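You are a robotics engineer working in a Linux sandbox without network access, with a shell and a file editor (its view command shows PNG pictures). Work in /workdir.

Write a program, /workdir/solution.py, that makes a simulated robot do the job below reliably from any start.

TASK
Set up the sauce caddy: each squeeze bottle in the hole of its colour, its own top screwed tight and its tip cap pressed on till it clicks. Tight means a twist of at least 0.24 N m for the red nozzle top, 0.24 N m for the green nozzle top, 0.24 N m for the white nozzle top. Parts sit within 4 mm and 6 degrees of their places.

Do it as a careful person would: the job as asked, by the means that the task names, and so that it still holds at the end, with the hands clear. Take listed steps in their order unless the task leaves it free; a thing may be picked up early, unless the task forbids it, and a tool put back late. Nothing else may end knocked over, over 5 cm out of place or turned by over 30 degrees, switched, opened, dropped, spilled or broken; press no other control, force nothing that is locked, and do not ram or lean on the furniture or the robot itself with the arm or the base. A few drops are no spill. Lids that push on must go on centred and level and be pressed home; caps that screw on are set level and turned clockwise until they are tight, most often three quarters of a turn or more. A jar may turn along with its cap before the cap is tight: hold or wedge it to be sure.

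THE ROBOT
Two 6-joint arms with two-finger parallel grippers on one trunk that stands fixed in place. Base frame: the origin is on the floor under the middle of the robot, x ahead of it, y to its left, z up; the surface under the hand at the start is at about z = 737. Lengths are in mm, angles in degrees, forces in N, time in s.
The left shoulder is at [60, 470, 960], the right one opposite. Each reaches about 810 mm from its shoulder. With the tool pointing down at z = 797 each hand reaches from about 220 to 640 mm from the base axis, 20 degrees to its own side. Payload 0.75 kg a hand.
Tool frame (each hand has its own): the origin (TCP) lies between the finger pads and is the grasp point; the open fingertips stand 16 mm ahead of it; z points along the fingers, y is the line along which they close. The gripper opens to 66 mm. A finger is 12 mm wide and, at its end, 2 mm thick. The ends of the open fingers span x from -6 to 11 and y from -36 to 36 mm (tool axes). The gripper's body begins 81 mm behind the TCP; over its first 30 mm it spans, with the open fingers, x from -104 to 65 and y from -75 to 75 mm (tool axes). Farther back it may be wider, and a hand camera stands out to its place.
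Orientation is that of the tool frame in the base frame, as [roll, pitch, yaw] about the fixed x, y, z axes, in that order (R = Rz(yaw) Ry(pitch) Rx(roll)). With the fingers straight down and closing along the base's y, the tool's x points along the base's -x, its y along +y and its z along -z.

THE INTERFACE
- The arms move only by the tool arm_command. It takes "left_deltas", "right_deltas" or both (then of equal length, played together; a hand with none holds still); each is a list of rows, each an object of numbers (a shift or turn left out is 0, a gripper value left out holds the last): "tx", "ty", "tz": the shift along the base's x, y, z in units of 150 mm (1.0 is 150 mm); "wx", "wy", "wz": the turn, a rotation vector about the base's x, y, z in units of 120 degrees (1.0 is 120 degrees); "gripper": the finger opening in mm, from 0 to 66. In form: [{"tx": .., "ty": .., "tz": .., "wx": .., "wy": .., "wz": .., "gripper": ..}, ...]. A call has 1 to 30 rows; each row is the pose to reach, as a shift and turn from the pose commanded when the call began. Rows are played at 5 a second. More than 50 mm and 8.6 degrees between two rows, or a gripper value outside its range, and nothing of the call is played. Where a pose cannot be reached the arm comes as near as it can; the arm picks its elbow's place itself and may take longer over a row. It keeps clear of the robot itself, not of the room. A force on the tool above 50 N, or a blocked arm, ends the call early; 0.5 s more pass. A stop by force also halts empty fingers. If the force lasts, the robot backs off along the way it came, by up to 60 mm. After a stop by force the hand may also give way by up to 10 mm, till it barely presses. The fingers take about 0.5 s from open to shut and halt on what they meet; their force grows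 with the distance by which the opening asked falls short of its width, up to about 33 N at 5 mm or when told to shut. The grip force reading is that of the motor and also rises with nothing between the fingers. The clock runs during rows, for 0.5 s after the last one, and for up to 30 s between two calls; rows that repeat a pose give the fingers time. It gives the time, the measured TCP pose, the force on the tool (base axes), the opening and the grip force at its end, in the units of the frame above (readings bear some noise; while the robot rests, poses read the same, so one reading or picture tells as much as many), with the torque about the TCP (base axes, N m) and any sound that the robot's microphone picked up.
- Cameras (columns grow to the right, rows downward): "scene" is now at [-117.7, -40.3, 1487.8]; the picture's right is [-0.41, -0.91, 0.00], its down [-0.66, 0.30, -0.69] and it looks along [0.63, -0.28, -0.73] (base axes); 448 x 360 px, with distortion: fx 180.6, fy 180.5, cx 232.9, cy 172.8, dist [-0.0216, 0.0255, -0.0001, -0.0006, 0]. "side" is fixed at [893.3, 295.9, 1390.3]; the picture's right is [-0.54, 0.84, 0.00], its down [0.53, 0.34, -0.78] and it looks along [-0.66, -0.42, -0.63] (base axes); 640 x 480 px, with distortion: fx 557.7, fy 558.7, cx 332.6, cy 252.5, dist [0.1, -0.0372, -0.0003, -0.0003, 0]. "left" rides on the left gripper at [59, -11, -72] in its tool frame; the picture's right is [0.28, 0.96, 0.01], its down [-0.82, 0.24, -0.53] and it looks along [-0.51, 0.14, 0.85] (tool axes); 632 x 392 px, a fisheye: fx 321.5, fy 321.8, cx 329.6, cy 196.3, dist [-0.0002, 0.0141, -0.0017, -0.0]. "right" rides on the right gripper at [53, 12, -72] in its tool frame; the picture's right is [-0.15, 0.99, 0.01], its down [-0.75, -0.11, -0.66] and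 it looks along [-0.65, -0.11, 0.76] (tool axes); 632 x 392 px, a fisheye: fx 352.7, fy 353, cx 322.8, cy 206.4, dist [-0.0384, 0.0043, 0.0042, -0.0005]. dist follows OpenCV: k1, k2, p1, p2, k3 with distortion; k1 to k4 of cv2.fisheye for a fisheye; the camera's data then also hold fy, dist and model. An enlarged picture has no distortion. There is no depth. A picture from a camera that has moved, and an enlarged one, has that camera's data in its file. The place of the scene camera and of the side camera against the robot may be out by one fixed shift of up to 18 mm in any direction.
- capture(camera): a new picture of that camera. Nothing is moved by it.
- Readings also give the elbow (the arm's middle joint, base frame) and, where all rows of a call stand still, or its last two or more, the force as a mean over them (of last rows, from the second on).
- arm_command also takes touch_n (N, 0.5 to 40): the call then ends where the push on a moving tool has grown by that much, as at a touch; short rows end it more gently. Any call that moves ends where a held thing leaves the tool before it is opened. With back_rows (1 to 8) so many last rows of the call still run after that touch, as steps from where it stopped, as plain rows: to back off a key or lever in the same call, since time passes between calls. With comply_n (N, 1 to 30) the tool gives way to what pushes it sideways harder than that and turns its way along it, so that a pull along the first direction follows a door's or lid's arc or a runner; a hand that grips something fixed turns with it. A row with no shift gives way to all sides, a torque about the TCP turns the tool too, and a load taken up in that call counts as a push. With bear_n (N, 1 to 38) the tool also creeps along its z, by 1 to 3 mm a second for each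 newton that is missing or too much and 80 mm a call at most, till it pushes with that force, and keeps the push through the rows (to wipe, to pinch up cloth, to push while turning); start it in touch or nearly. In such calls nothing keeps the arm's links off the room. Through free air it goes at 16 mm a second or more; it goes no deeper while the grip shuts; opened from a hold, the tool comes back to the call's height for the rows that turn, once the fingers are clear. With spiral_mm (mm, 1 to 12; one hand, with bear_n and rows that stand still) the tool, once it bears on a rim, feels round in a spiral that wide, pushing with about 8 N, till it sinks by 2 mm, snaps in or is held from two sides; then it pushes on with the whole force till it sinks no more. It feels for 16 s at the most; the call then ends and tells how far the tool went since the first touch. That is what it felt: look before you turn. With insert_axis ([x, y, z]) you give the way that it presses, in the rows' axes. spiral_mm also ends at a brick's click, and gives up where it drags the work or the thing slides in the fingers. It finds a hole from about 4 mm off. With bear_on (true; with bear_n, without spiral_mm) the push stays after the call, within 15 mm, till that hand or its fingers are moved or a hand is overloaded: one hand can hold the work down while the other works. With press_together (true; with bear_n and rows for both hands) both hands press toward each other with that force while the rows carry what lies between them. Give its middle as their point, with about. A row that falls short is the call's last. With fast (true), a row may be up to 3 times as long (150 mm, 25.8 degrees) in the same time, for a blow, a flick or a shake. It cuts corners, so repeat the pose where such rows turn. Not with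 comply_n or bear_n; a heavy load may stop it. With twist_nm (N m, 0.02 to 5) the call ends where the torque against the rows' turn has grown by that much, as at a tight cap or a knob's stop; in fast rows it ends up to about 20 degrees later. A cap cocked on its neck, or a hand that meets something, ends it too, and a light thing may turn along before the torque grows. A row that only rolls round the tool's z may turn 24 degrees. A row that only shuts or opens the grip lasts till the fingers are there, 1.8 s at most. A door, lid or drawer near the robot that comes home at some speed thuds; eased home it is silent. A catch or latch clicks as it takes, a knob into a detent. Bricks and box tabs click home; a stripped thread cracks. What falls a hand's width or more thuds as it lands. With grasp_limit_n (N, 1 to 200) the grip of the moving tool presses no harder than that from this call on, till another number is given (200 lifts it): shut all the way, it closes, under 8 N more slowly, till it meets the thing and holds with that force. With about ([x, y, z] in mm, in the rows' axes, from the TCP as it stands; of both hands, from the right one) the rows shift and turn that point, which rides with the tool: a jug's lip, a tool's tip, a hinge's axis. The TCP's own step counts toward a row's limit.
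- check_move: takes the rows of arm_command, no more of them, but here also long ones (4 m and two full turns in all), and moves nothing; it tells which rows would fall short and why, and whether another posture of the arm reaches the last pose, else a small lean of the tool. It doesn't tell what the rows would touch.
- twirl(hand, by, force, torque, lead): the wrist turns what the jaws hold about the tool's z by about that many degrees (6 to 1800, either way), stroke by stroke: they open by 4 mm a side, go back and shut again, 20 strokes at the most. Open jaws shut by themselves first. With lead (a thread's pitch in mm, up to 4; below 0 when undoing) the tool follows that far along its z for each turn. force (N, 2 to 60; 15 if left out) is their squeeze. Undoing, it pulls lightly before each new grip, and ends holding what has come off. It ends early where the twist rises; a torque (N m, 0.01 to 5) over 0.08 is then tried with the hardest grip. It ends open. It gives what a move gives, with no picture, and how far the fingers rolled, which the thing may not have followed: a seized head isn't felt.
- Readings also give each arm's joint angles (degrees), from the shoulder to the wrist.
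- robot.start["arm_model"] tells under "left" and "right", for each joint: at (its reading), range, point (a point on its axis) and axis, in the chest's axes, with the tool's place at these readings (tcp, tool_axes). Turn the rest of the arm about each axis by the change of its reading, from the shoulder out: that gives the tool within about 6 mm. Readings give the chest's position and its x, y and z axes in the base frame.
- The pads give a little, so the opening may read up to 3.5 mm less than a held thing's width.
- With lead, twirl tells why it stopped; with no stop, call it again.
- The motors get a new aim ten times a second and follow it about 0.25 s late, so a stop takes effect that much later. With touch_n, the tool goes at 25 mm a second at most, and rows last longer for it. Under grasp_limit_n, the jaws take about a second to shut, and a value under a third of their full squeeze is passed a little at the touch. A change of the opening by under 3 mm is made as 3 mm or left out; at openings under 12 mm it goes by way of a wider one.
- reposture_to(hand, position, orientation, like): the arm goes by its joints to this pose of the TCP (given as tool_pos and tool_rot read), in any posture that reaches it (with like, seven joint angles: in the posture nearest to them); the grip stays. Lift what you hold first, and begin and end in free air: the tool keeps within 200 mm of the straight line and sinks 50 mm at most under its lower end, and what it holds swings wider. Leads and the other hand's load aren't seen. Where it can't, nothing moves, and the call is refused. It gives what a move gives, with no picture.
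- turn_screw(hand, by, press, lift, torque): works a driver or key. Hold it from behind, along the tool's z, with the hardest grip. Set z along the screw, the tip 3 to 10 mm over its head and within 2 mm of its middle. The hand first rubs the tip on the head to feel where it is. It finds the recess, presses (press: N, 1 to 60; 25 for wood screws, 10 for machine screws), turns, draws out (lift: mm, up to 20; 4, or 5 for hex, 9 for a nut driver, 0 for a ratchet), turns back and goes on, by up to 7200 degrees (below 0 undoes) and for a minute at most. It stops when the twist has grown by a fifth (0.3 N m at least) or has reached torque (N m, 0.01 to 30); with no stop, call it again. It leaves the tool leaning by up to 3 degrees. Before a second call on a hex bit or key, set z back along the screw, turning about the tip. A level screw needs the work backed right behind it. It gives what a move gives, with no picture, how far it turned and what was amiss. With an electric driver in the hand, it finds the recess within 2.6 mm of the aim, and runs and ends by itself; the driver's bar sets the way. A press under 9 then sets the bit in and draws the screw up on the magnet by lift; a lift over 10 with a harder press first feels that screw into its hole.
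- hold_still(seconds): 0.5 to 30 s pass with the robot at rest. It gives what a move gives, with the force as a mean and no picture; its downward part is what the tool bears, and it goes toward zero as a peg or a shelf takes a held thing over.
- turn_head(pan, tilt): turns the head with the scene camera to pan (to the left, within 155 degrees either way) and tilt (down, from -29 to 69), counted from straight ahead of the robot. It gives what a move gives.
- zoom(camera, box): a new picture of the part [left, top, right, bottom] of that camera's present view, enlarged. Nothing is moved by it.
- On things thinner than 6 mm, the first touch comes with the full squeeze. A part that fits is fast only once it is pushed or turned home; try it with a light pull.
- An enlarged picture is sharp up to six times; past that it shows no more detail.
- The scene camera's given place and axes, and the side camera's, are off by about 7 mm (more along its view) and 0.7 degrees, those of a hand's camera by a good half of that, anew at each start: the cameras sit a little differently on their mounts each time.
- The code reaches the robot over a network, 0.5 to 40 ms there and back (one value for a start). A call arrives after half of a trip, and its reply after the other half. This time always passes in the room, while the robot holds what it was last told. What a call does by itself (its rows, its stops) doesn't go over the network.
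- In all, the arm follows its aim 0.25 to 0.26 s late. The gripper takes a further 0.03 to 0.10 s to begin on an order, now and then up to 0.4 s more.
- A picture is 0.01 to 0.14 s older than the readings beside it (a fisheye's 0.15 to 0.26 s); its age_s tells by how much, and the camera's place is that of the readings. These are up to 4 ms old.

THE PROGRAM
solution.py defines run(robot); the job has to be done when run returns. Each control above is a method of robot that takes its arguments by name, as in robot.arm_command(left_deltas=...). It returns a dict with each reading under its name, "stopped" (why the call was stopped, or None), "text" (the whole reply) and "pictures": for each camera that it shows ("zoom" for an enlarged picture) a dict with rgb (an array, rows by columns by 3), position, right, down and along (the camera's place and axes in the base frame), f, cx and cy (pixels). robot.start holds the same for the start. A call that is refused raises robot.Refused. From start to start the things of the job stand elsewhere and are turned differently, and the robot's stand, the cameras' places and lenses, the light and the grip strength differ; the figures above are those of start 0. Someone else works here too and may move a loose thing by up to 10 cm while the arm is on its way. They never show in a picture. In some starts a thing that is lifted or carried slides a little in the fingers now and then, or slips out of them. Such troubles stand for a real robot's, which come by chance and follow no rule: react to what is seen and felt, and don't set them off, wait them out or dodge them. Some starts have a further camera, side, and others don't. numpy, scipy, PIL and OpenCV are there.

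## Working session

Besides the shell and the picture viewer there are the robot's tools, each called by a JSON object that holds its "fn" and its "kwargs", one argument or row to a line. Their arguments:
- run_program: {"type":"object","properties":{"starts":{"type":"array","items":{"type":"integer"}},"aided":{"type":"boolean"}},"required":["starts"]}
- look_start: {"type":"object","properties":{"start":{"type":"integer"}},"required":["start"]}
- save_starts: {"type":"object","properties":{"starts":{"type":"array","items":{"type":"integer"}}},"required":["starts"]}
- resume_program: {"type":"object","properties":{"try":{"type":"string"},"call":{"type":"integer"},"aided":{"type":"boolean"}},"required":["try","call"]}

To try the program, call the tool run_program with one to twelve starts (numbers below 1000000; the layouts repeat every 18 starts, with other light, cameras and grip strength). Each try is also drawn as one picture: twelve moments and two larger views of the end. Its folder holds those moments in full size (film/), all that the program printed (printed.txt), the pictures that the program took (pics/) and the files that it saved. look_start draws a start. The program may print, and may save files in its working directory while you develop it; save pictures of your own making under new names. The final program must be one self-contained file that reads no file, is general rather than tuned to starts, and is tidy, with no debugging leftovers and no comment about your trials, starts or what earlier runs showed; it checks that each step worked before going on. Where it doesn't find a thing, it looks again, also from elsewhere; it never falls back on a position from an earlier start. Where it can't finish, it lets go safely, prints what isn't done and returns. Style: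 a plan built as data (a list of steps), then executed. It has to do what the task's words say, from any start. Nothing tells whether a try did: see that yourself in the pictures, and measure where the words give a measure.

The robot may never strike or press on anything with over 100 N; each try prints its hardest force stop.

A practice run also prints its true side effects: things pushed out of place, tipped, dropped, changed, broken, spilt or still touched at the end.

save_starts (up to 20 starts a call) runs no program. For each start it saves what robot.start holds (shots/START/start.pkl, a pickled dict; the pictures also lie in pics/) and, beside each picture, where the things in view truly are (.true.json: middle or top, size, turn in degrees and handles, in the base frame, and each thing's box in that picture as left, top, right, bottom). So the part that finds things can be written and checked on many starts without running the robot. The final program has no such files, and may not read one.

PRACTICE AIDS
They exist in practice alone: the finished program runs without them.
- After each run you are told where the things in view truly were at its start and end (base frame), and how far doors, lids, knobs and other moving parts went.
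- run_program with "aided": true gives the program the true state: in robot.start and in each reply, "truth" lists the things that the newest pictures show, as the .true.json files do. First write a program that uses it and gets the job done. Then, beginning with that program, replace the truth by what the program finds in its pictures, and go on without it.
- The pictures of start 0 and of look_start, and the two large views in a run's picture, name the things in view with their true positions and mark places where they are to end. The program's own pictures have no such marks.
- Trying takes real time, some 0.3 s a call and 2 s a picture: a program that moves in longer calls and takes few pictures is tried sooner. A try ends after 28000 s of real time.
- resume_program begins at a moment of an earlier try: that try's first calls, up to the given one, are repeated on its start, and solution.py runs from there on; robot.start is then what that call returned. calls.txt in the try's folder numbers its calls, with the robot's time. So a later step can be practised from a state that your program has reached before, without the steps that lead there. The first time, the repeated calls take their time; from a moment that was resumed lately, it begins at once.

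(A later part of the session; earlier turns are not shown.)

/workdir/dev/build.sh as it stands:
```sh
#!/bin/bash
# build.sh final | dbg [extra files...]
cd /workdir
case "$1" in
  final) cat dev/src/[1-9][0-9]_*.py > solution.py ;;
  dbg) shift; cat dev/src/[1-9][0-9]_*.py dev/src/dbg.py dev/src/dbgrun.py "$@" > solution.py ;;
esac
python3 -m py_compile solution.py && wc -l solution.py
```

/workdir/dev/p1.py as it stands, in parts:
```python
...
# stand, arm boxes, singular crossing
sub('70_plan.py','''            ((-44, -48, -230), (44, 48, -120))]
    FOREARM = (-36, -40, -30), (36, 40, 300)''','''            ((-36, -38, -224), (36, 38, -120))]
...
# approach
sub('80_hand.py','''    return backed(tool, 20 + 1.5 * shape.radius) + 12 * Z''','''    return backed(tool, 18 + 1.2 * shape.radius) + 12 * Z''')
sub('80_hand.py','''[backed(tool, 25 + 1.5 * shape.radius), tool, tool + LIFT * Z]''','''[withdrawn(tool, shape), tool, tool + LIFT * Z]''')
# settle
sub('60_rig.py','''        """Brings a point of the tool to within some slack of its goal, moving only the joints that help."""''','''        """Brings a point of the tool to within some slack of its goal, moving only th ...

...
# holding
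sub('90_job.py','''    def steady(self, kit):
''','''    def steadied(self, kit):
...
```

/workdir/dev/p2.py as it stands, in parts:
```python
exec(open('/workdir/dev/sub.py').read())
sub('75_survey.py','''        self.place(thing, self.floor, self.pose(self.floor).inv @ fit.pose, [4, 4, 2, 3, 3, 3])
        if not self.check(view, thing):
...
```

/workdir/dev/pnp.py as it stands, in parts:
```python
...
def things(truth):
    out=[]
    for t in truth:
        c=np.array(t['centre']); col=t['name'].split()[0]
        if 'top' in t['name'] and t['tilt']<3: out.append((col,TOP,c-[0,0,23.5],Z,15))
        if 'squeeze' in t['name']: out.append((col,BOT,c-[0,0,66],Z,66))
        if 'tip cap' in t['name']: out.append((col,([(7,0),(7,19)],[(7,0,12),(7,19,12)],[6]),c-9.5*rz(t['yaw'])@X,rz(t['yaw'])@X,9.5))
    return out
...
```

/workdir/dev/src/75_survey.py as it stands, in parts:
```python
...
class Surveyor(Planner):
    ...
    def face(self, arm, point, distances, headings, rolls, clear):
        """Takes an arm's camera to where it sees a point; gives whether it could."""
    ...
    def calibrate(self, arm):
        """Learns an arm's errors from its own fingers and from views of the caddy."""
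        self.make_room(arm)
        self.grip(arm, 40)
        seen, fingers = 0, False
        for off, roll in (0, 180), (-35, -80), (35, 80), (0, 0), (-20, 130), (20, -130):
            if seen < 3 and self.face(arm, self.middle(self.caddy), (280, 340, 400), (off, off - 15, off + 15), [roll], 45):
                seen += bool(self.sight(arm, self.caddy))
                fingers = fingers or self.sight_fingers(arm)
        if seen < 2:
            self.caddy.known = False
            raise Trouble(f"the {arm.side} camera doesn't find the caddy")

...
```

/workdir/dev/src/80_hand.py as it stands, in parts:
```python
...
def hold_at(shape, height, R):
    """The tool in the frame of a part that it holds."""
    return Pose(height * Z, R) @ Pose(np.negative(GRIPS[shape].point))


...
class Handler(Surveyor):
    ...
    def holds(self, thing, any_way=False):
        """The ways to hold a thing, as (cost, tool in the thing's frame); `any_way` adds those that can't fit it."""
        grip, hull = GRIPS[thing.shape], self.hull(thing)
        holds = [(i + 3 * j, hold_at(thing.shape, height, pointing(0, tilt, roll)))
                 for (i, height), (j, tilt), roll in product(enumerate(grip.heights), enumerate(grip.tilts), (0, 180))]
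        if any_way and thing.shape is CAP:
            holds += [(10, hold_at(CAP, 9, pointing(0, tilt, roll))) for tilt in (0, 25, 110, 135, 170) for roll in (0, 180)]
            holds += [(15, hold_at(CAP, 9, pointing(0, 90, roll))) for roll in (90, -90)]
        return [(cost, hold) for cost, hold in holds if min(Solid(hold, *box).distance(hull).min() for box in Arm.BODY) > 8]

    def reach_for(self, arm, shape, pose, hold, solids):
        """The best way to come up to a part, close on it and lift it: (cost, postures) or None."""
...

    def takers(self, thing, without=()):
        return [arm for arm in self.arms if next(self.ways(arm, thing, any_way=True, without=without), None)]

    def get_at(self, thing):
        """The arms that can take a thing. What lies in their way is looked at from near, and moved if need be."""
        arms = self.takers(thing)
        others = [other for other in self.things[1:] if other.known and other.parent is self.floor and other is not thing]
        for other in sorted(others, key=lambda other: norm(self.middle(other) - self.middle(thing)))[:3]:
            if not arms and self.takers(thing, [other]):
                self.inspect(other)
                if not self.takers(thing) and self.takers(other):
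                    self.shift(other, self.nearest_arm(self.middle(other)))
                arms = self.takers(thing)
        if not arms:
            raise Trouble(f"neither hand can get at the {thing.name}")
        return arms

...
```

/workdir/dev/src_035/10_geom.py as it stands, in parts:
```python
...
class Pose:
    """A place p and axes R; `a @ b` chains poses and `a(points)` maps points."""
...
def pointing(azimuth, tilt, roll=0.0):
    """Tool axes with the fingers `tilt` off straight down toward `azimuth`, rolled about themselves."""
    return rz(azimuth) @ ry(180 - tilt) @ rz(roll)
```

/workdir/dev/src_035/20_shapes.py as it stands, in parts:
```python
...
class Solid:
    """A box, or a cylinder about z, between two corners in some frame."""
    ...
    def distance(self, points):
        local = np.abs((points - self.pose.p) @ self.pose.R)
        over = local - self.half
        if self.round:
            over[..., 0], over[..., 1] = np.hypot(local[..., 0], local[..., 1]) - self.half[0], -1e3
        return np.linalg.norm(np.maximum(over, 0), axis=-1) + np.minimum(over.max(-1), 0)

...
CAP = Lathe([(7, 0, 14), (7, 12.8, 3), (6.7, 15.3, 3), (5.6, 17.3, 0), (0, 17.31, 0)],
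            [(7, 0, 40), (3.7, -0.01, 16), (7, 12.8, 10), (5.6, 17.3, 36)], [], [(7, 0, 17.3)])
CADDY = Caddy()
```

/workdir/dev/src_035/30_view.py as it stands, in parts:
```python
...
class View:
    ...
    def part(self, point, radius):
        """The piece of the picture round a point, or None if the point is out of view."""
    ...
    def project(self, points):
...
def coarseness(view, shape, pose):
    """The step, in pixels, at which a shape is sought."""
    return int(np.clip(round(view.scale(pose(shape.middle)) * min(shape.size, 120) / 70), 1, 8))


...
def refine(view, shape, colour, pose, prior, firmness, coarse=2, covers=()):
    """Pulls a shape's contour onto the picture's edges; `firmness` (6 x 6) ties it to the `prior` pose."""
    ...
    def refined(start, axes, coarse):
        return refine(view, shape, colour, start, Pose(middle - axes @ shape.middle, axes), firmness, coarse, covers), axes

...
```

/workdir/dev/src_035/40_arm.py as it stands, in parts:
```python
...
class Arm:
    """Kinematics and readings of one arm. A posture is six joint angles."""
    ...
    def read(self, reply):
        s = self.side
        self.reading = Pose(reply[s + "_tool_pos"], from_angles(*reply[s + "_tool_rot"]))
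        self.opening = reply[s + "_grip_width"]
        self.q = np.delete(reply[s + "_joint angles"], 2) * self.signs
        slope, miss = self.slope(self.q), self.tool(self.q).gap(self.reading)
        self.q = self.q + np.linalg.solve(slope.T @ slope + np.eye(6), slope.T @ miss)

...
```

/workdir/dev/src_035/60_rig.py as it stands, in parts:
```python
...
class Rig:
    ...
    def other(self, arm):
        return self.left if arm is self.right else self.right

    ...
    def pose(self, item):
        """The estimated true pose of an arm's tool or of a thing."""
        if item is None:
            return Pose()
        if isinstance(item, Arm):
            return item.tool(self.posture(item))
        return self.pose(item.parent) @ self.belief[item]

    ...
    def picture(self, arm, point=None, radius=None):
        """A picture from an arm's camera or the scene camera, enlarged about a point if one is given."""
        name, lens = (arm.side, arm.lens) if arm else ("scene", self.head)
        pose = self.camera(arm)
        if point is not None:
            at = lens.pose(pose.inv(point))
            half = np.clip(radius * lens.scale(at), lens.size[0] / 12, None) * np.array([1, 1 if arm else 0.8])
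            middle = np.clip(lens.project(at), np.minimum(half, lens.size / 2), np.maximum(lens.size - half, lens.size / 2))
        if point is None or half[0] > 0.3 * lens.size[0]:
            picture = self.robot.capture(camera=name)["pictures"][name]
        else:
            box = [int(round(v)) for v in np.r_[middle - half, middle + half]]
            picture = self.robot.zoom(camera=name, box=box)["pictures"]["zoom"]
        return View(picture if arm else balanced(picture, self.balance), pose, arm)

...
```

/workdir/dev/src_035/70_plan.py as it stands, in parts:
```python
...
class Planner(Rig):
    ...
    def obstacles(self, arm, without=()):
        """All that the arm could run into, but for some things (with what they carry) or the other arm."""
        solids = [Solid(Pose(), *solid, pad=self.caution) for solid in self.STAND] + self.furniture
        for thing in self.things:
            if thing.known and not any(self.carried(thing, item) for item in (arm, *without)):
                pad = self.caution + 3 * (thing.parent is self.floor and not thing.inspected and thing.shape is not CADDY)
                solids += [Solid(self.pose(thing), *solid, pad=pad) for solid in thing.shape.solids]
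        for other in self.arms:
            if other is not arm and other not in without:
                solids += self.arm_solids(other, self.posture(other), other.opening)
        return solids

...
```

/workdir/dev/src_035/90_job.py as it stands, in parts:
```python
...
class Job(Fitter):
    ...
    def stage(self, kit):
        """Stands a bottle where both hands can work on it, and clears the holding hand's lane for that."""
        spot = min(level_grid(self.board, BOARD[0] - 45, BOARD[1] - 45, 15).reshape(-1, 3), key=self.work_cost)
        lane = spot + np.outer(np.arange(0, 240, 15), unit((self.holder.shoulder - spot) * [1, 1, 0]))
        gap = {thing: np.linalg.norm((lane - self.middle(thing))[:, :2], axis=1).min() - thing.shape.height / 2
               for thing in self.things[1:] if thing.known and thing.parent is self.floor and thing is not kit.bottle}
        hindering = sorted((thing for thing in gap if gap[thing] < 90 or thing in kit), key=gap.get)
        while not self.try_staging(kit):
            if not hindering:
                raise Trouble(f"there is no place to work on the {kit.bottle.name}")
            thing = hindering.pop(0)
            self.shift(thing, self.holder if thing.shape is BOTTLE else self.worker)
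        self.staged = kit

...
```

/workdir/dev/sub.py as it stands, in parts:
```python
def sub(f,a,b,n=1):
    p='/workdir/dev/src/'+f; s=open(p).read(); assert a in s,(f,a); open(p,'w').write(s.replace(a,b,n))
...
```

```bash
cd /workdir && cat dev/src/30_view.py dev/src/35_find.py
```

```text
# ---------------------------------------------------------------- pictures and the fitting of shapes to them

Fit = namedtuple("Fit", "pose score info")


def soft(x):
    return 0.5 + 0.5 * np.tanh(x)


def balanced(picture, gains):
    return dict(picture, rgb=np.uint8(picture["rgb"] * gains / gains.max() + 0.5))


class View:
    """One picture with its lens and the pose of its camera."""

    def __init__(self, picture, pose=None, arm=None):
        self.picture, self.rgb, self.arm = picture, picture["rgb"], arm
        self.pose = pose or self.stated_pose(picture)
        self.focal = np.array([picture["f"], picture.get("fy", picture["f"])])
        self.centre = np.array([picture["cx"], picture["cy"]])
        self.dist, self.fisheye = picture.get("dist"), picture.get("model") == "fisheye"
        self.size = np.array(self.rgb.shape[1::-1])
        self.cache = {}

    @staticmethod
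    def stated_pose(picture):
        u, _, v = np.linalg.svd(np.array([picture["right"], picture["down"], picture["along"]], float).T)
        return Pose(picture["position"], u @ v)

    @classmethod
    def stitched(cls, tiles, focal=900.0):
        """One picture from enlarged parts of one view."""
        low = np.min([-tile.centre / tile.focal for tile in tiles], 0) * focal
        size = tuple((np.max([(tile.size - tile.centre) / tile.focal for tile in tiles], 0) * focal - low).astype(int))
        total, weights = 0, 1e-6
        for tile in tiles:
            warp = np.c_[np.diag(focal / tile.focal), -low - tile.centre * focal / tile.focal]
            weight = cv2.warpAffine(np.outer(*map(np.hanning, tile.size[::-1])) ** 2 + 1e-4, warp, size)[..., None]
            rgb = cv2.warpAffine(tile.rgb, warp, size, flags=cv2.INTER_CUBIC, borderMode=cv2.BORDER_REPLICATE)
            total, weights = total + weight * rgb, weights + weight
        return cls(dict(rgb=(total / weights).astype(np.uint8), f=focal, cx=-low[0], cy=-low[1]), tiles[0].pose)

    def part(self, point, radius):
        """The piece of the picture round a point, or None if the point is out of view."""
        at, half = self.project(point), radius * self.scale(point) + 8
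        if self.shows(at):
            (x0, y0), (x1, y1) = np.maximum(at - half, 0).astype(int), (at + half).astype(int)
            part = View(dict(self.picture, rgb=self.rgb[y0:y1, x0:x1], cx=self.centre[0] - x0, cy=self.centre[1] - y0),
                        self.pose, self.arm)
            part.cache = {key: image[y0:y1, x0:x1] for key, image in self.cache.items() if isinstance(key, str)}
            return part

    @property
    def eye(self):
        return self.pose.p

    def stretch(self, square):
        if self.dist is None:
            return 1.0
        return np.polyval(np.r_[1, self.dist[:4 if self.fisheye else 2]][::-1], np.minimum(square, 4))

    def project(self, points):
        q = (np.asarray(points, float) - self.eye) @ self.pose.R
        if self.fisheye:
            across = np.hypot(q[..., :1], q[..., 1:2]) + 1e-9
            flat = q[..., :2] * np.arctan2(across, q[..., 2:]) / across
        else:
            flat = q[..., :2] / np.maximum(q[..., 2:], 1.0)
        return self.centre + self.focal * flat * self.stretch((flat * flat).sum(-1, keepdims=True))

    def ray(self, pixels):
        flat = (np.asarray(pixels, float) - self.centre) / self.focal
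        seen = off = np.linalg.norm(flat, axis=-1, keepdims=True) + 1e-9
        for _ in range(6):
            off = seen / self.stretch(off * off)
        off = off if self.fisheye else np.arctan(off)
        return np.concatenate([flat / seen * np.sin(off), np.cos(off)], -1) @ self.pose.R.T

    def on_plane(self, pixels, height):
        ray = self.ray(pixels)
        return self.eye + ray * (height - self.eye[2]) / np.minimum(ray[..., 2:], -1e-3)

    def scale(self, point):
        """Pixels to the millimetre at a point."""
        return norm(self.project(point + np.eye(3)) - self.project(point)) / math.sqrt(2)

    def shows(self, pixels, border=3):
        return ((pixels >= border) & (pixels < self.size - border)).all(-1)

    def tones(self, blur):
        """Brightness and stressed colour, in which edges are sought."""
        if blur not in self.cache:
            light = cv2.GaussianBlur((self.rgb.astype(np.float32) / 128) ** 1.6, (0, 0), blur)
            mean = light.mean(2, keepdims=True)
            self.cache[blur] = np.dstack([mean + 0.06, 1.6 * (light - mean)])
        return self.cache[blur]

    def colour(self, name):
        """How far each pixel has the named colour, from 0 to 1."""
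        if name not in self.cache:
            r, g, b = np.log(cv2.GaussianBlur(self.rgb.astype(np.float32), (0, 0), 1.0) + 6).transpose(2, 0, 1)
            self.cache[name] = {
                "red": lambda: soft((r - g - 0.35 - 0.45 * np.clip(g - b, 0, 1)) / 0.12),
                "green": lambda: soft((g - r - 0.22) / 0.1) * soft((g - b - 0.12) / 0.08),
                "white": lambda: soft((0.45 - (r + g) / 2 + b) / 0.12) * soft((0.33 - abs(r - g)) / 0.08)
                * soft((g - 3.9) / 0.3),
                "dark": lambda: soft((4.3 - np.maximum(r, g)) / 0.3),
                None: lambda: np.ones_like(r)}[name]()
        return self.cache[name]

    def outline(self, points):
        """A mask of the picture's part that some points span."""
        pixels = np.clip(self.project(points), -4000, 4000).round().astype(np.int32)
        return cv2.fillConvexPoly(np.zeros(self.rgb.shape[:2], np.uint8), cv2.convexHull(pixels), 1) > 0

    def sample(self, image, points):
        at = self.project(points).astype(np.float32)
        return cv2.remap(image, at[..., 0], at[..., 1], cv2.INTER_LINEAR)

    def edge_maps(self, shrink, colour):
        """For 16 directions of the normal: how clear an edge with the colour on its inner side is."""
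        if (shrink, colour) not in self.cache:
            size = tuple(self.size // shrink)
            small = [cv2.resize(image[:size[1] * shrink, :size[0] * shrink], size, interpolation=cv2.INTER_AREA)
                     for image in (self.tones(max(0.8, 0.5 * shrink)), self.colour(colour))]
            gx, gy = (cv2.Sobel(small[0], cv2.CV_32F, *order) / small[0][..., :1] / 12 for order in ((1, 0), (0, 1)))
            xx, xy, yy = (gx * gx).sum(2), (gx * gy).sum(2), (gy * gy).sum(2)
            maps = []
            for phi in np.arange(16) * np.pi / 8:
                c, s = math.cos(phi), math.sin(phi)
                along = np.sqrt(np.maximum(c * c * xx + 2 * c * s * xy + s * s * yy, 0) + 1e-12)
                clear = along / (along + 0.035) * (along * along / (xx + yy + 1e-9)) ** 2
                inner = cv2.warpAffine(small[1], np.float32([[1, 0, -1.5 * c], [0, 1, -1.5 * s]]), size)
                maps.append((clear * (0.5 + 0.5 * inner)).astype(np.float32))
            self.cache[shrink, colour] = np.array(maps)
        return self.cache[shrink, colour]

    def trace(self, contour, covers=()):
        """The contour's uncovered points with their pixels and inward normals."""
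        free = uncovered(contour.points, self.eye, covers, 0.8)
        points, tangents, inward = (column[free] for column in contour)
        pixels = self.project(points)
        normals = unit(self.project(points + 0.2 * tangents) - pixels)[:, ::-1] * [1, -1]
        flip = ((self.project(points + inward) - pixels) * normals).sum(1) < 0
        return points, pixels, np.where(flip[:, None], -normals, normals)

    def nearest_edges(self, pixels, normals, reach, blur, colour):
        """For each pixel, how far along its normal the likeliest edge lies, and how clear that is."""
        steps = np.arange(-reach - 2, reach + 3, dtype=float)
        line = pixels[:, None] + steps[:, None] * normals[:, None]

        def sample(image, shift):
            at = (line + shift[:, None]).astype(np.float32)
            return cv2.remap(image, at[..., 0], at[..., 1], cv2.INTER_LINEAR, borderMode=cv2.BORDER_REPLICATE)

        tones = sum(sample(self.tones(blur), k * blur * normals[:, ::-1] * [1, -1]) for k in (-2, 0, 2))
        slope = np.linalg.norm(tones[:, 2:] - tones[:, :-2], axis=2) * blur
        inner = sample(self.colour(colour), (1.5 + blur) * normals)[:, 2:-2]
        left, mid, right = slope[:, :-2], slope[:, 1:-1], slope[:, 2:]
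        clear = ((mid >= left) & (mid > right)) * mid / (mid + 0.09 * tones[:, 2:-2, 0])
        best = np.arange(len(pixels)), (clear * (1 + inner) * np.exp(-1.5 * (steps[2:-2] / reach) ** 2)).argmax(1)
        bend = np.minimum(left[best] - 2 * mid[best] + right[best], -1e-9)
        return steps[2:-2][best[1]] + np.clip(0.5 * (left[best] - right[best]) / bend, -0.5, 0.5), clear[best]


def coarseness(view, shape, pose):
    """The step, in pixels, at which a shape is sought."""
    return int(np.clip(round(view.scale(pose(shape.middle)) * min(shape.size, 120) / 70), 1, 8))


def match(view, shape, colour, guesses, spread, covers=(), keep=3):
    """Slides each guessed pose's contour over the picture; gives the best (score, pose)."""
    shrink = coarseness(view, shape, guesses[0])
    reach = int(min(spread * view.scale(guesses[0](shape.middle)) / shrink, 150)) + 2
    pad = 2 * reach
    maps = np.pad(view.edge_maps(shrink, colour), ((0, 0), (pad, pad), (pad, pad)), constant_values=0.15)
    rows, cols = np.mgrid[-reach:reach + 1, -reach:reach + 1]
    near = (1 - 0.15 * (rows ** 2 + cols ** 2) / reach ** 2).astype(np.float32)
    found = []
    for pose in guesses:
        _, pixels, normals = view.trace(shape.contour(pose, view.eye), covers)
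        corner = np.round((pixels + 0.5) / shrink - 0.5).astype(int) + pad - reach
        inside = ((corner >= 0) & (corner + pad < maps.shape[:0:-1])).all(1)
        bins = np.round(np.arctan2(normals[:, 1], normals[:, 0]) * 8 / np.pi).astype(int) % 16
        total = np.full(near.shape, 0.15 * (~inside).sum(), np.float32)
        for k, (col, row) in zip(bins[inside], corner[inside]):
            total += maps[k, row:row + pad + 1, col:col + pad + 1]
        total *= near / max(len(pixels), 20)
        middle = pose(shape.middle)
        for _ in range(2):
            row, col = np.unravel_index(total.argmax(), total.shape)
            ray = view.ray(view.project(middle) + shrink * np.array([col - reach, row - reach]))
            found.append((total[row, col], pose + (view.eye + ray * norm(middle - view.eye) - middle)))
            total[max(row - 3, 0):row + 4, max(col - 3, 0):col + 4] = 0
    return sorted(found, key=lambda item: -item[0])[:keep]


def refine(view, shape, colour, pose, prior, firmness, coarse=2, covers=()):
    """Pulls a shape's contour onto the picture's edges; `firmness` (6 x 6) ties it to the `prior` pose."""
    stages = [(2 * coarse + 3, max(1.0, 0.6 * coarse))] * 2 + [(coarse + 3, max(1.0, 0.4 * coarse))] * 2
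    for reach, blur in stages + [(3, 1.0)] * 3:
        points, pixels, normals = view.trace(shape.contour(pose, view.eye), covers)
        shown = view.shows(pixels)
        if shown.sum() < 15:
            return Fit(pose, 0.0, np.zeros((6, 6)))
        points, pixels, normals = points[shown], pixels[shown], normals[shown]
        miss, clear = view.nearest_edges(pixels, normals, reach, blur, colour)
        middle = pose(shape.middle)
        pull = np.stack([((view.project(points + 0.1 * e) - pixels) * normals).sum(1) for e in np.eye(3)], 1) / 0.1
        slope = np.c_[pull, np.cross(points - middle, pull) * math.pi / 180]
        back = Pose(middle, pose.R).gap(Pose(prior(shape.middle), prior.R))
        step, noise = np.zeros(6), max(0.7, reach / 4)
        for _ in range(5):
            weight = clear / (1 + ((miss - slope @ step) / noise) ** 2) / noise ** 2 * min(1, 25 / len(miss))
            info = slope.T @ (slope * weight[:, None])
            step = np.linalg.solve(info + firmness, slope.T @ (weight * miss) + firmness @ back)
        pose = pose.turned(turn(step[3:]), middle) + step[:3]
    agreement = clear * np.exp(-0.5 * ((miss - slope @ step) / max(0.9, 0.35 * coarseness(view, shape, pose))) ** 2)
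    return Fit(pose, float(agreement.sum() / max(len(miss), 35)), info)


def locate(view, shape, colour, guess, doubt, covers=(), turns=None):
    """The best fit of a shape near a guess whose middle and turn have the covariance `doubt`."""
    middle = guess(shape.middle)
    sight, distance = unit(middle - view.eye), norm(middle - view.eye)
    flat = np.eye(3) - np.outer(sight, sight)
    spread = 3 * math.sqrt(np.linalg.eigvalsh(flat @ doubt[:3, :3] @ flat)[-1]) + 1.5
    depth = 2.5 * math.sqrt(sight @ doubt[:3, :3] @ sight)
    layers = int(min(depth / (0.045 * distance) + 0.5, 4))
    if turns is None:
        rolls = int(min(0.6 * math.sqrt(sight @ doubt[3:, 3:] @ sight), 4))
        turns = [turn(4 * k * sight) for k in sorted(range(-rolls, rolls + 1), key=abs)]
    guesses = [guess.turned(R, middle) + sight * depth * k / max(layers, 1)
               for k in sorted(range(-layers, layers + 1), key=abs) for R in turns]
    starts = [pose for _, pose in match(view, shape, colour, guesses, spread, covers, 3 if len(guesses) < 8 else 5)]
    firmness = np.linalg.inv(4 * doubt + 0.25 * np.eye(6))

    def refined(start, axes, coarse):
        return refine(view, shape, colour, start, Pose(middle - axes @ shape.middle, axes), firmness, coarse, covers), axes

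    def merit(found):
        off = found[0].pose(shape.middle) - middle
        return found[0].score - 0.01 * off @ firmness[:3, :3] @ off

    fit, axes = max([refined(start, start.R, coarseness(view, shape, guess)) for start in guesses[:1] + starts], key=merit)
    hops = view.pose.R @ rz(np.arange(0, 360, 60)) @ X  # from one of two edges that lie close to the other
    return max([(fit, axes)] + [refined(fit.pose + hop, axes, 0) for hop in hops], key=merit)[0]


# ---------------------------------------------------------------- finding things that may lie anywhere

COLOURS = "red", "green", "white"
BOARD = np.array([420.0, 150.0, 10.0])  # half its length, half its width, its thickness
RESTS = {BOTTLE: ([0], [90]), TOP: ([0], [123]), CAP: ([90], [0, 180])}  # usual and rare leans of the axis


def underside(shape, pose):
    """The height of the lowest point of a turned part."""
    return float((pose.p[2] + shape.h * pose.axis[2] - shape.r * norm(pose.axis[:2])).min())


def resting(shape, R, point):
    """The pose of a part that lies with given axes on a point."""
    pose = Pose(point - R @ shape.middle, R)
    return pose + (point[2] - underside(shape, pose)) * Z


def settled(shape, axis):
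    """The axes of a part that has come to rest with its axis near a direction."""
    lean = min(sum(RESTS[shape], []), key=lambda lean: abs(lean - angle(axis, Z)))
    return rz(heading(axis)) @ ry(lean)


def level_grid(frame, half_x, half_y, step):
    xs, ys = (np.arange(-(half // step), half // step + 1) * step for half in (half_x, half_y))
    return frame(np.dstack([*np.meshgrid(xs, ys), np.zeros((len(ys), len(xs)))]))


def support(board, point, overhang=0.0):
    """The point below on the board, or beside it on the table."""
    local = board.inv(point)
    return board([local[0], local[1], 0 if (np.abs(local[:2]) < BOARD[:2] + overhang).all() else -BOARD[2]])


def find_board(view, height):
    """The middle of the board's face, with y toward the far side, or None."""
    found, step = [], 4
    light = np.log(cv2.blur(view.rgb.astype(np.float32), (3, 3)) + 20)
    yellow = np.clip(light[..., 1] - light[..., 2], 0, 0.4)
    length, width = (2 * BOARD[:2] / step).astype(int)
    for yaw in range(-130, -49):
        grid = level_grid(Pose([440, 0, height], rz(yaw)), 720, 400, step)
        flat = view.sample(yellow, grid)
        inner, outer = (cv2.boxFilter(flat, -1, (length + rim, width + rim), normalize=False) for rim in (0, 10))
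        core = cv2.boxFilter(flat, -1, (length - 10, width - 10), normalize=False)
        total = ((inner - core) - (outer - inner)) / (10 * (length + width))
        found.append((total.max(), Pose(grid.reshape(-1, 3)[total.argmax()], rz(yaw))))
    contrast, board = max(found, key=lambda item: item[0])
    return board if contrast > 0.05 else None


def label_colours(view, pose):
    """The colours of the caddy's labels, in the order of its holes."""
    shares = [{colour: view.sample(view.colour(colour), level_grid(pose @ Pose(label), 28, 9, 3)).mean()
               for colour in COLOURS} for label in CADDY.LABELS]
    return max(permutations(COLOURS), key=lambda order: sum(share[colour] for share, colour in zip(shares, order)))


def label_rows(view, board):
    """Poses of the caddy where something looks like its row of three labels."""
    found, poses, pitch = [], [], 14
    step = norm(CADDY.HOLES[1] - CADDY.HOLES[0]) / pitch
    for yaw in range(0, 180, 3):
        grid = level_grid(Pose(board([0, 0, CADDY.PLATE]), rz(yaw)), 450, 450, step)
        maps = [view.sample(view.colour(colour), grid) for colour in COLOURS]
        maps = [np.clip(cv2.blur(m, (9, 3)) - cv2.blur(m, (11, 9)), 0, 0.35) for m in maps]
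        total = np.max([np.roll(a, pitch, 1) + b + np.roll(c, -pitch, 1) for a, b, c in permutations(maps)], 0)
        total *= (np.abs(board.inv(grid)[..., :2]) < BOARD[:2] + 30).all(-1)
        found.append((total.max(), yaw, grid.reshape(-1, 3)[total.argmax()]))
    for _ in range(6):
        _, yaw, label = max(found, key=lambda item: item[0])
        found = [item for item in found if norm(item[2] - label) > 20 or abs(item[1] - yaw) > 7]
        poses += [Pose(label - R @ CADDY.LABELS[1], R) for R in rz([yaw, yaw + 180])]
    return poses


def find_caddy(view, shape, board, last):
    """The best fit of the caddy, with what stands in it, at its labels or round its last pose."""
    guesses = label_rows(view, board)
    part = last and view.part(last(CADDY.middle), 330)
    if part:
        away = unit((last.p - view.eye) * [1, 1, 0])
        poses = [last.turned(rz(yaw), last.p) + far * away for yaw in range(-30, 31, 3) for far in range(-90, 91, 30)]
        guesses += [pose + (view.on_plane(view.project(pose.p), last.p[2]) - pose.p)
                    for _, pose in match(part, shape, None, poses, 100)]
    parts = [(view.part(guess(CADDY.middle), 200), guess) for guess in guesses]
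    doubt, turns = np.diag([25, 25, 100, 0.3, 0.3, 9]), rz([0, -2, 2, -4, 4])
    return max((locate(part, shape, None, guess, doubt, turns=turns) for part, guess in parts if part),
               key=lambda fit: fit.score, default=Fit(None, 0, None))


def find_near(view, shape, colour, middle, leans, covers):
    """The best fit of a part whose middle is roughly known, however it is turned."""
    fits = []
    for lean in leans:
        guess = Pose(middle - ry(lean) @ shape.middle, ry(lean))
        tipped = [turn(15 * axis) for axis in rz(np.arange(0, 360, 45)) @ X]
        for turns in rz(np.arange(0, 360, 15).reshape(4, -1)) if lean % 180 else (None, tipped):
            fits.append(locate(view, shape, colour, guess, np.diag([16, 16, 9, 25, 25, 100]), covers, turns))
    return max(fits, key=lambda fit: fit.score)


def tint_of(view, shape, colour, board):
    """How far each pixel looks as if it were on a part."""
    if colour != "white":
        return view.colour(colour)
    if shape.height == BOTTLE.height:  # a white bottle takes on the colour of the board below it
        return 1 - view.colour("red") - view.colour("green")
    pale = view.rgb.min(2)
    size = int(shape.size * view.focal[0] / (view.eye[2] - board.p[2]))
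    rise = pale - np.float32(cv2.medianBlur(pale, 2 * min(size, 100) + 1))
    bright = np.minimum(view.rgb[..., 1] / (np.percentile(view.rgb[..., 1], 80) + 1), 1)
    return np.sqrt(view.colour("white")) * np.clip(rise / 50, 0, bright ** 2)


def find_part(view, shape, colour, leans, board, others, fingers):
    """Tries a part all over the board and round it; gives the best (merit, fit)."""
    step, found, results = 56, [], []
    turns = [rz(yaw) @ ry(lean) for lean in leans for yaw in range(0, 360, 20 if lean % 180 else 360)]
    view.cache["tint"] = tint_of(view, shape, colour, board)
    view.cache["own tint"] = view.cache["tint"].copy()
    for other, pose in others:
        view.cache["own tint"][view.outline(pose(other.hull))] = 0

    def likeliness(part, pose):
        inside = part.outline(pose(shape.hull))
        size = 2 * int(0.6 * shape.radius * part.scale(pose.p)) + 3
        outside = (cv2.dilate(np.uint8(inside), np.ones((size, size))) > 0) & ~inside
        if not inside.any() or not outside.any():
            return 0.0
        own = part.cache["own tint"][inside].mean() + 1e-3
        contrast = 1 if shape.height == BOTTLE.height else max(0, 1 - 1.5 * part.cache["tint"][outside].mean() / own)
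        at = board.inv(pose(shape.middle))[:2]
        stray = 0.25 * (np.abs(at) > BOARD[:2] + shape.radius).any() + (max(0, at[1] - BOARD[1] - 30) / 30) ** 2
        return min(1, 1.5 * own) * contrast / (1 + stray)

    for cell in level_grid(board, BOARD[0] + 90, BOARD[1] + 75, step).reshape(-1, 3):
        guesses = [resting(shape, R, support(board, cell)) for R in turns]
        part = view.part(guesses[0](shape.middle), shape.size / 2 + 0.7 * step)
        if part and part.cache["own tint"].max() > 0.3 and (not view.arm or norm(cell - view.eye) < 500):
            found += [(score * likeliness(part, pose), pose)
                      for score, pose in match(part, shape, colour, guesses, 0.6 * step, others + fingers, keep=6)]
    for _, pose in sorted(found, key=lambda item: -item[0]):
        middle, rise = view.project(pose(shape.middle)), pose(shape.middle)[2] - underside(shape, pose)
        foot = support(board, view.on_plane(middle, board.p[2] + rise))
        pose = resting(shape, pose.R, support(board, view.on_plane(middle, foot[2] + rise)))
        part = view.part(pose(shape.middle), shape.size / 2 + 20)
        if len(results) < 6 and part and all(norm(pose.p - fit.pose.p) > 8 for _, fit in results):
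            fit = locate(part, shape, colour, pose, np.diag([9, 9, 9, 16, 16, 36]), others + fingers)
            results.append((fit.score * likeliness(part, fit.pose), fit))
    return max(results, key=lambda item: item[0], default=(0, None))
```

```bash
cd /workdir && python3 - <<'E'
exec(open('/workdir/dev/sub.py').read())
sub('30_view.py','''        return refine(view, shape, colour, start, Pose(middle - axes @ shape.middle, axes), firmness, coarse, covers), axes
''','''        prior = Pose(middle - axes @ shape.middle, axes)
        return refine(view, shape, colour, start, prior, firmness, coarse, covers), axes
''')
sub('30_view.py','''    fit, axes = max([refined(start, start.R, coarseness(view, shape, guess)) for start in guesses[:1] + starts], key=merit)
''','''    coarse = coarseness(view, shape, guess)
    fit, axes = max([refined(start, start.R, coarse) for start in guesses[:1] + starts], key=merit)
''')
sub('60_rig.py','''            middle = np.clip(lens.project(at), np.minimum(half, lens.size / 2), np.maximum(lens.size - half, lens.size / 2))
''','''            margin = np.minimum(half, lens.size / 2)
            middle = np.clip(lens.project(at), margin, lens.size - margin)
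''')
sub('70_plan.py','''                pad = self.caution + 3 * (thing.parent is self.floor and not thing.inspected and thing.shape is not CADDY)
                solids += [Solid(self.pose(thing), *solid, pad=pad) for solid in thing.shape.solids]
''','''                vague = thing.parent is self.floor and not thing.inspected and thing.shape is not CADDY
                solids += [Solid(self.pose(thing), *solid, pad=self.caution + 3 * vague)
                           for solid in thing.shape.solids]
''')
sub('75_survey.py','''            if seen < 3 and self.face(arm, self.middle(self.caddy), (280, 340, 400), (off, off - 15, off + 15), [roll], 45):
''','''            headings = off, off - 15, off + 15
            if seen < 3 and self.face(arm, self.middle(self.caddy), (280, 340, 400), headings, [roll], 45):
''')
sub('80_hand.py','''            holds += [(10, hold_at(CAP, 9, pointing(0, tilt, roll))) for tilt in (0, 25, 110, 135, 170) for roll in (0, 180)]
''','''            holds += [(10, hold_at(CAP, 9, pointing(0, tilt, roll)))
                      for tilt, roll in product((0, 25, 110, 135, 170), (0, 180))]
''')
sub('80_hand.py','''        return [(cost, hold) for cost, hold in holds if min(Solid(hold, *box).distance(hull).min() for box in Arm.BODY) > 8]
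''','''        return [(cost, hold) for cost, hold in holds
                if min(Solid(hold, *box).distance(hull).min() for box in Arm.BODY) > 8]
''')
sub('80_hand.py','''        others = [other for other in self.things[1:] if other.known and other.parent is self.floor and other is not thing]
''','''        others = [other for other in self.lying_about() if other is not thing]
''')
sub('80_hand.py','''    def takers(self, thing, without=()):
''','''    def lying_about(self):
        return [part for part in self.things[1:] if part.known and part.parent is self.floor]

    def takers(self, thing, without=()):
''')
sub('90_job.py','''               for thing in self.things[1:] if thing.known and thing.parent is self.floor and thing is not kit.bottle}
''','''               for thing in self.lying_about() if thing is not kit.bottle}
''')
E
awk 'length>120{print FILENAME":"FNR": "$0}' dev/src/[1-9][0-9]_*.py; cat dev/replay.py; cat dev/src/50_belief.py; sed -n 1,147p dev/src/20_shapes.py
```

```text
"""python3 dev/replay.py RUN START : replays a run's replies into the present solution.py (in /tmp/replay) while the calls agree in name"""
import sys,os,glob,pickle,cv2
d=glob.glob(f'/workdir/runs/{int(sys.argv[1]):03d}_start{sys.argv[2]}')[0]; src=open('/workdir/solution.py').read()
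os.makedirs('/tmp/replay',exist_ok=True); os.chdir('/tmp/replay'); [os.remove(f) for f in glob.glob('*')]
fh=open(d+'/log.pkl','rb')
def nxt(name):
    try: n,kw,r=pickle.load(fh)
    except EOFError: print('end of log at',name); os._exit(0)
    if n!=name: print('diverged',n,name); os._exit(0)
    for p in r.get('pictures',{}).values(): p['rgb']=cv2.imdecode(p['rgb'],1)[...,::-1].copy()
    return r
class R:
    class Refused(Exception): pass
    def __init__(s): s.start=nxt('start')
    def __getattr__(s,n): return lambda **kw: nxt(n)
G={'__name__':'sol'}; exec(compile(src,'solution.py','exec'),G); G['run'](R())


# ---------------------------------------------------------------- what is known, and how surely

class Belief:
    """A Kalman filter over named six-number values: poses, and the errors of an arm's joints."""

    def __init__(self):
        self.values, self.slots, self.cov, self.used = {}, {}, np.zeros((0, 0)), set()

    def __getitem__(self, key):
        self.used.add(key)
        return self.values[key]

    def put(self, key, value, spread):
        """Starts a value afresh."""
        if key not in self.slots:
            self.slots[key] = slice(len(self.cov), len(self.cov) + 6)
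            self.cov = np.pad(self.cov, (0, 6))
        self.values[key] = value
        self.cov[self.slots[key]] = self.cov[:, self.slots[key]] = 0
        self.loosen(key, spread)

    def loosen(self, key, spread):
        self.cov[self.slots[key], self.slots[key]] += np.diag(np.square(spread)) if np.ndim(spread) == 1 else spread

    def fade(self, key, kept, spread):
        """Lets a passing error die away while a new one takes its place."""
        self.values[key] = self.values[key] * kept
        self.cov[self.slots[key]] *= kept[:, None]
        self.cov[:, self.slots[key]] *= kept
        self.loosen(key, spread * np.sqrt(1 - kept ** 2))

    def nudge(self, key, step):
        value = self.values[key]
        self.values[key] = value.nudged(step) if isinstance(value, Pose) else value + step

    def slope(self, function):
        """A pose that depends on the values, and how it changes with each of them."""
        self.used = set()
        pose, slope = function(), np.zeros((6, len(self.cov)))
        for key, i in product(list(self.used), range(6)):
            value = self.values[key]
            self.nudge(key, 0.01 * np.eye(6)[i])
            slope[:, self.slots[key].start + i] = pose.gap(function()) / 0.01
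            self.values[key] = value
        return pose, slope

    def doubt(self, function):
        slope = self.slope(function)[1]
        return slope @ self.cov @ slope.T

    def rebase(self, key, function):
        """Replaces a pose by one that follows from the present values."""
        self.values[key], slope = self.slope(function)
        change = np.eye(len(self.cov))
        change[self.slots[key]] = slope
        self.cov = change @ self.cov @ change.T

    def observe(self, function, seen, info, gate):
        """Takes in a measured pose unless it is more of a surprise than `gate`; gives that surprise."""
        weights, axes = np.linalg.eigh((info + info.T) / 2)
        root = (axes * np.sqrt(np.maximum(weights, 0))).T
        before, step = dict(self.values), np.zeros(len(self.cov))
        for _ in range(2):
            pose, slope = self.slope(function)
            slope = root @ slope
            miss = root @ pose.gap(seen) + slope @ step
            inverse = np.linalg.inv(slope @ self.cov @ slope.T + np.eye(6))
            surprise, gain = math.sqrt(miss @ inverse @ miss), self.cov @ slope.T @ inverse
            self.values, step = dict(before), gain @ miss
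            if surprise > gate:
                return surprise
            for key, slot in self.slots.items():
                self.nudge(key, step[slot])
        self.cov -= gain @ slope @ self.cov
        self.cov = (self.cov + self.cov.T) / 2
        return surprise


class Thing:
    """A part of the job. Its pose is kept relative to its parent: an arm, another thing or the room (None)."""

    def __init__(self, name, shape, colour=None):
        self.name, self.shape, self.colour = name, shape, colour
        self.parent = None
        self.known = self.doubtful = self.inspected = self.fastened = False
        self.clarity, self.losses = 0.0, 0  # how well the scene camera shows it; how often it was missed

# ---------------------------------------------------------------- shapes of the parts

Contour = namedtuple("Contour", "points tangents inward")


class Solid:
    """A box, or a cylinder about z, between two corners in some frame."""
    middle = np.zeros(3)

    def __init__(self, frame, low, high, round_=False, pad=0.0):
        self.pose = frame @ Pose(np.add(low, high) / 2)
        self.half, self.round = np.abs(np.subtract(high, low)) / 2 + pad, round_
        self.reach = norm(self.half)

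    def distance(self, points):
        local = np.abs((points - self.pose.p) @ self.pose.R)
        over = local - self.half
        if self.round:
            over[..., 0], over[..., 1] = np.hypot(local[..., 0], local[..., 1]) - self.half[0], -1e3
        return np.linalg.norm(np.maximum(over, 0), axis=-1) + np.minimum(over.max(-1), 0)

    def hides(self, pose, eye, points, margin=0.0):
        points = pose.inv(points)
        way = unit(pose.inv(eye) - points) + 1e-9
        a, b = (-self.half - margin - points) / way, (self.half + margin - points) / way
        return np.maximum(np.minimum(a, b).max(1), 0) < np.maximum(a, b).min(1)


class Lathe:
    """A turned part: its profile as (radius, height, samples on the side above), its sharp and its rounded rings."""

    def __init__(self, profile, sharp, rounded, cylinders):
        self.solids = [((-r, -r, low), (r, r, high), True) for r, low, high in cylinders]
        self.r, self.h, counts = np.array(profile, float).T
        heights = [h for _, low, high in cylinders for h in np.linspace(low, high - 0.1, 2 + int((high - low) / 30))]
        self.hull = np.vstack([rz(np.arange(0, 360, 36)) @ [np.interp(h, self.h, self.r), 0, h] for h in heights])
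        self.radius, self.height = self.r.max(), self.h.max()
        self.middle = np.array([0, 0, self.height / 2])
        self.size = math.hypot(2 * self.radius, self.height)
        self.reach = self.size / 2 + 1
        self.rings = np.vstack([np.c_[np.full((n, 2), (r, h)), (np.arange(n) + 0.5) * 2 * np.pi / n]
                                for r, h, n in rounded + sharp])
        self.rounded = sum(n for _, _, n in rounded)
        sides = []
        for i, n in enumerate(counts[:-1].astype(int)):
            dr, dh = self.r[i + 1] - self.r[i], self.h[i + 1] - self.h[i]
            sides += [(self.r[i] + t * dr, self.h[i] + t * dh, dr / dh, side)
                      for t in (np.arange(n) + 0.5) / max(n, 1) for side in (1, -1)]
        self.sides = np.array(sides)

    def contour(self, pose, eye):
        """The outline and the sharp rings as far as they can be seen from `eye`."""
        local = pose.inv(eye)
        facing = Pose(pose.p, pose.R @ rz(heading(local)))
        r, h, slope, side = self.sides.T
        cosine = (r + slope * (local[2] - h)) / (math.hypot(*local[:2]) + 1e-6)
        phi = np.r_[self.rings[:, 2], side * np.arccos(np.clip(cosine, -1, 1))]
        r, h, n = np.r_[self.rings[:, 0], r], np.r_[self.rings[:, 1], h], len(self.rings)
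        c, s = np.cos(phi), np.sin(phi)
        points = facing(np.c_[r * c, r * s, h])
        tangents = np.r_[np.c_[-s, c, 0 * c][:n], unit(np.c_[slope * c[n:], slope * s[n:], np.ones(len(slope))])]
        inward = np.c_[-c, -s, 0.1 * np.sign(self.height / 2 - h)]
        seen = np.r_[np.ones(n, bool), np.abs(cosine) < 1] & ~self.hides(pose, eye, points, self.size)
        seen[:self.rounded] &= ~self.contains(pose.inv(points + unit(points - eye))[:self.rounded], -0.03)
        return Contour(points[seen], (tangents @ facing.R.T)[seen], (inward @ facing.R.T)[seen])

    def hides(self, pose, eye, points, within=None, margin=-0.12):
        """Which points lie behind this part."""
        points, eye = pose.inv(points), pose.inv(eye)
        way = unit(eye - points)
        if within:
            steps = np.linspace(0.08, 1, 24)[None] ** 2 * within
        else:
            steps = ((self.middle - points) * way).sum(1)[:, None] + np.linspace(-0.5, 0.5, 32) * self.size
        return (self.contains(points[:, None] + way[:, None] * steps[..., None], margin) & (steps > 0)).any(1)

    def contains(self, points, margin):
        wall = np.interp(points[..., 2], self.h, self.r + margin, left=0, right=0)
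        return np.hypot(points[..., 0], points[..., 1]) < wall


class Joined:
    """A shape with parts on it, each a (shape, pose), seen as one. But for its contour it is like the bare shape."""

    def __init__(self, bare, parts):
        self.bare, self.parts = bare, [(bare, Pose())] + parts
        self.reach = max(norm(place(shape.middle) - bare.middle) + shape.reach for shape, place in self.parts)
        self.size = bare.size * self.reach / bare.reach

    def __getattr__(self, name):
        return getattr(self.bare, name)

    def contour(self, pose, eye):
        pieces = []
        for shape, place in self.parts:
            contour = shape.contour(pose @ place, eye)
            others = [(other, pose @ there) for other, there in self.parts if there is not place]
            free = uncovered(contour.points, eye, others, -0.12)
            pieces.append([column[free] for column in contour])
        return Contour(*map(np.vstack, zip(*pieces)))


def uncovered(points, eye, covers, margin):
    """Which points are hidden by none of the covers, each a (shape, pose)."""
    free, way = np.ones(len(points), bool), unit(points - eye)
    for shape, pose in covers:
        if (np.linalg.norm(np.cross(way, pose(shape.middle) - eye), axis=1) < shape.reach).any():
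            free &= ~shape.hides(pose, eye, points, margin=margin)
    return free


class Caddy:
    """The caddy: x runs along its holes, z = 0 is its underside."""
    PLATE, FLOOR, HOLE_RADIUS = 51.0, 6.0, 28.05
    HOLES = np.array([[x, 10.0, 0] for x in (-82, 0, 82)]) + [0, 0, PLATE]
    LABELS = HOLES + [0, -46.8, 0.7]
    BOARDS = [Solid(Pose(), *corners, pad=-0.7) for corners in (
        ((-140, -52, 0), (-131, 52, 66)), ((131, -52, 0), (140, 52, 66)), ((-131, -52, 44), (131, 52, PLATE)))]
    solids = [((-140, -52, 0), (140, 52, PLATE)), ((-140, -52, 0), (-129, 52, 66)), ((129, -52, 0), (140, 52, 66)),
              ((-167, -35, 46), (-140, 35, 61)), ((140, -35, 46), (167, 35, 61))]
    hull = np.array(list(product((-140, 140), (-52, 52), (PLATE,))))
    middle, size, reach = np.array([0, 0, PLATE]), 200.0, 160.0

    def __init__(self):
        phi = np.linspace(0, 2 * np.pi, 36, endpoint=False)
        ring = np.c_[np.cos(phi), np.sin(phi), 0 * phi]
        lines = [((-125, y, self.PLATE), (125, y, self.PLATE)) for y in (-52, 52)]
        lines += [((x, -48, 65.6), (x, 48, 65.6)) for x in (-139.5, 139.5)]
        for label, side in product(self.LABELS, (1, -1)):
            lines += [(label + [-29, 11.5 * side, 0], label + [29, 11.5 * side, 0]),
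                      (label + [32 * side, -8, 0], label + [32 * side, 8, 0])]
        parts = [(hole + self.HOLE_RADIUS * ring, np.cross(Z, ring)) for hole in self.HOLES]
        for a, b in lines:
            points = np.linspace(a, b, int(norm(np.subtract(b, a)) / 7) + 2)
            parts.append((points, np.tile(unit(np.subtract(b, a)), (len(points), 1))))
        self.points, self.tangents = (np.vstack(column) for column in zip(*parts))

    def contour(self, pose, eye):
        points, tangents = pose(self.points), self.tangents @ pose.R.T
        seen = ~self.hides(pose, eye, points)
        return Contour(points[seen], tangents[seen], np.cross(pose.axis, tangents[seen]))

    def hides(self, pose, eye, points, margin=0.0):
        return np.any([board.hides(pose @ board.pose, eye, points, margin) for board in self.BOARDS], 0)
```

```bash
cd /workdir && dev/build.sh final && (time timeout 500 python3 dev/replay.py 35 36) 2>&1 | tail; python3 -m pyflakes solution.py 2>&1 | head; grep -n "truth\|open(\|pickle" solution.py
```

```text
2341 solution.py
screw the white top tight
set the white cap on
press the white cap home
put the white bottle into its hole
clear the hands and look the work over
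all three bottles stand in the caddy, closed and capped

real	4m18.468s
user	4m38.494s
sys	0m1.635s
python3.13: No module named pyflakes
```

```bash
cd /workdir && cat dev/mockall.sh; (time STARTS="3 16" dev/mockall.sh) 2>&1 | tail -12; dev/build.sh final; cp -r dev/src dev/src_040
```

```text
#!/bin/bash
export OMP_NUM_THREADS=1 OPENBLAS_NUM_THREADS=1
for s in ${STARTS:-0 1 2 3 4 5 6 7 8 9 10 11 12 13 14 15 16 17}; do echo $s; done | xargs -P2 -I{} sh -c "python3 /workdir/dev/mock.py {} quick $* 2>&1 | tail -1 | cut -c1-420"
3  cpu 59s robot 925s calls [530, 12] | shift red bottle | shift green top | all three bottles stand in the caddy, closed and capped
16  cpu 139s robot 1004s calls [560, 12] | shift red cap | shift white bottle | shift green top | shift white cap | all three bottles stand in the caddy, closed and capped

real	2m19.501s
user	3m17.069s
sys	0m1.108s
2341 solution.py
```

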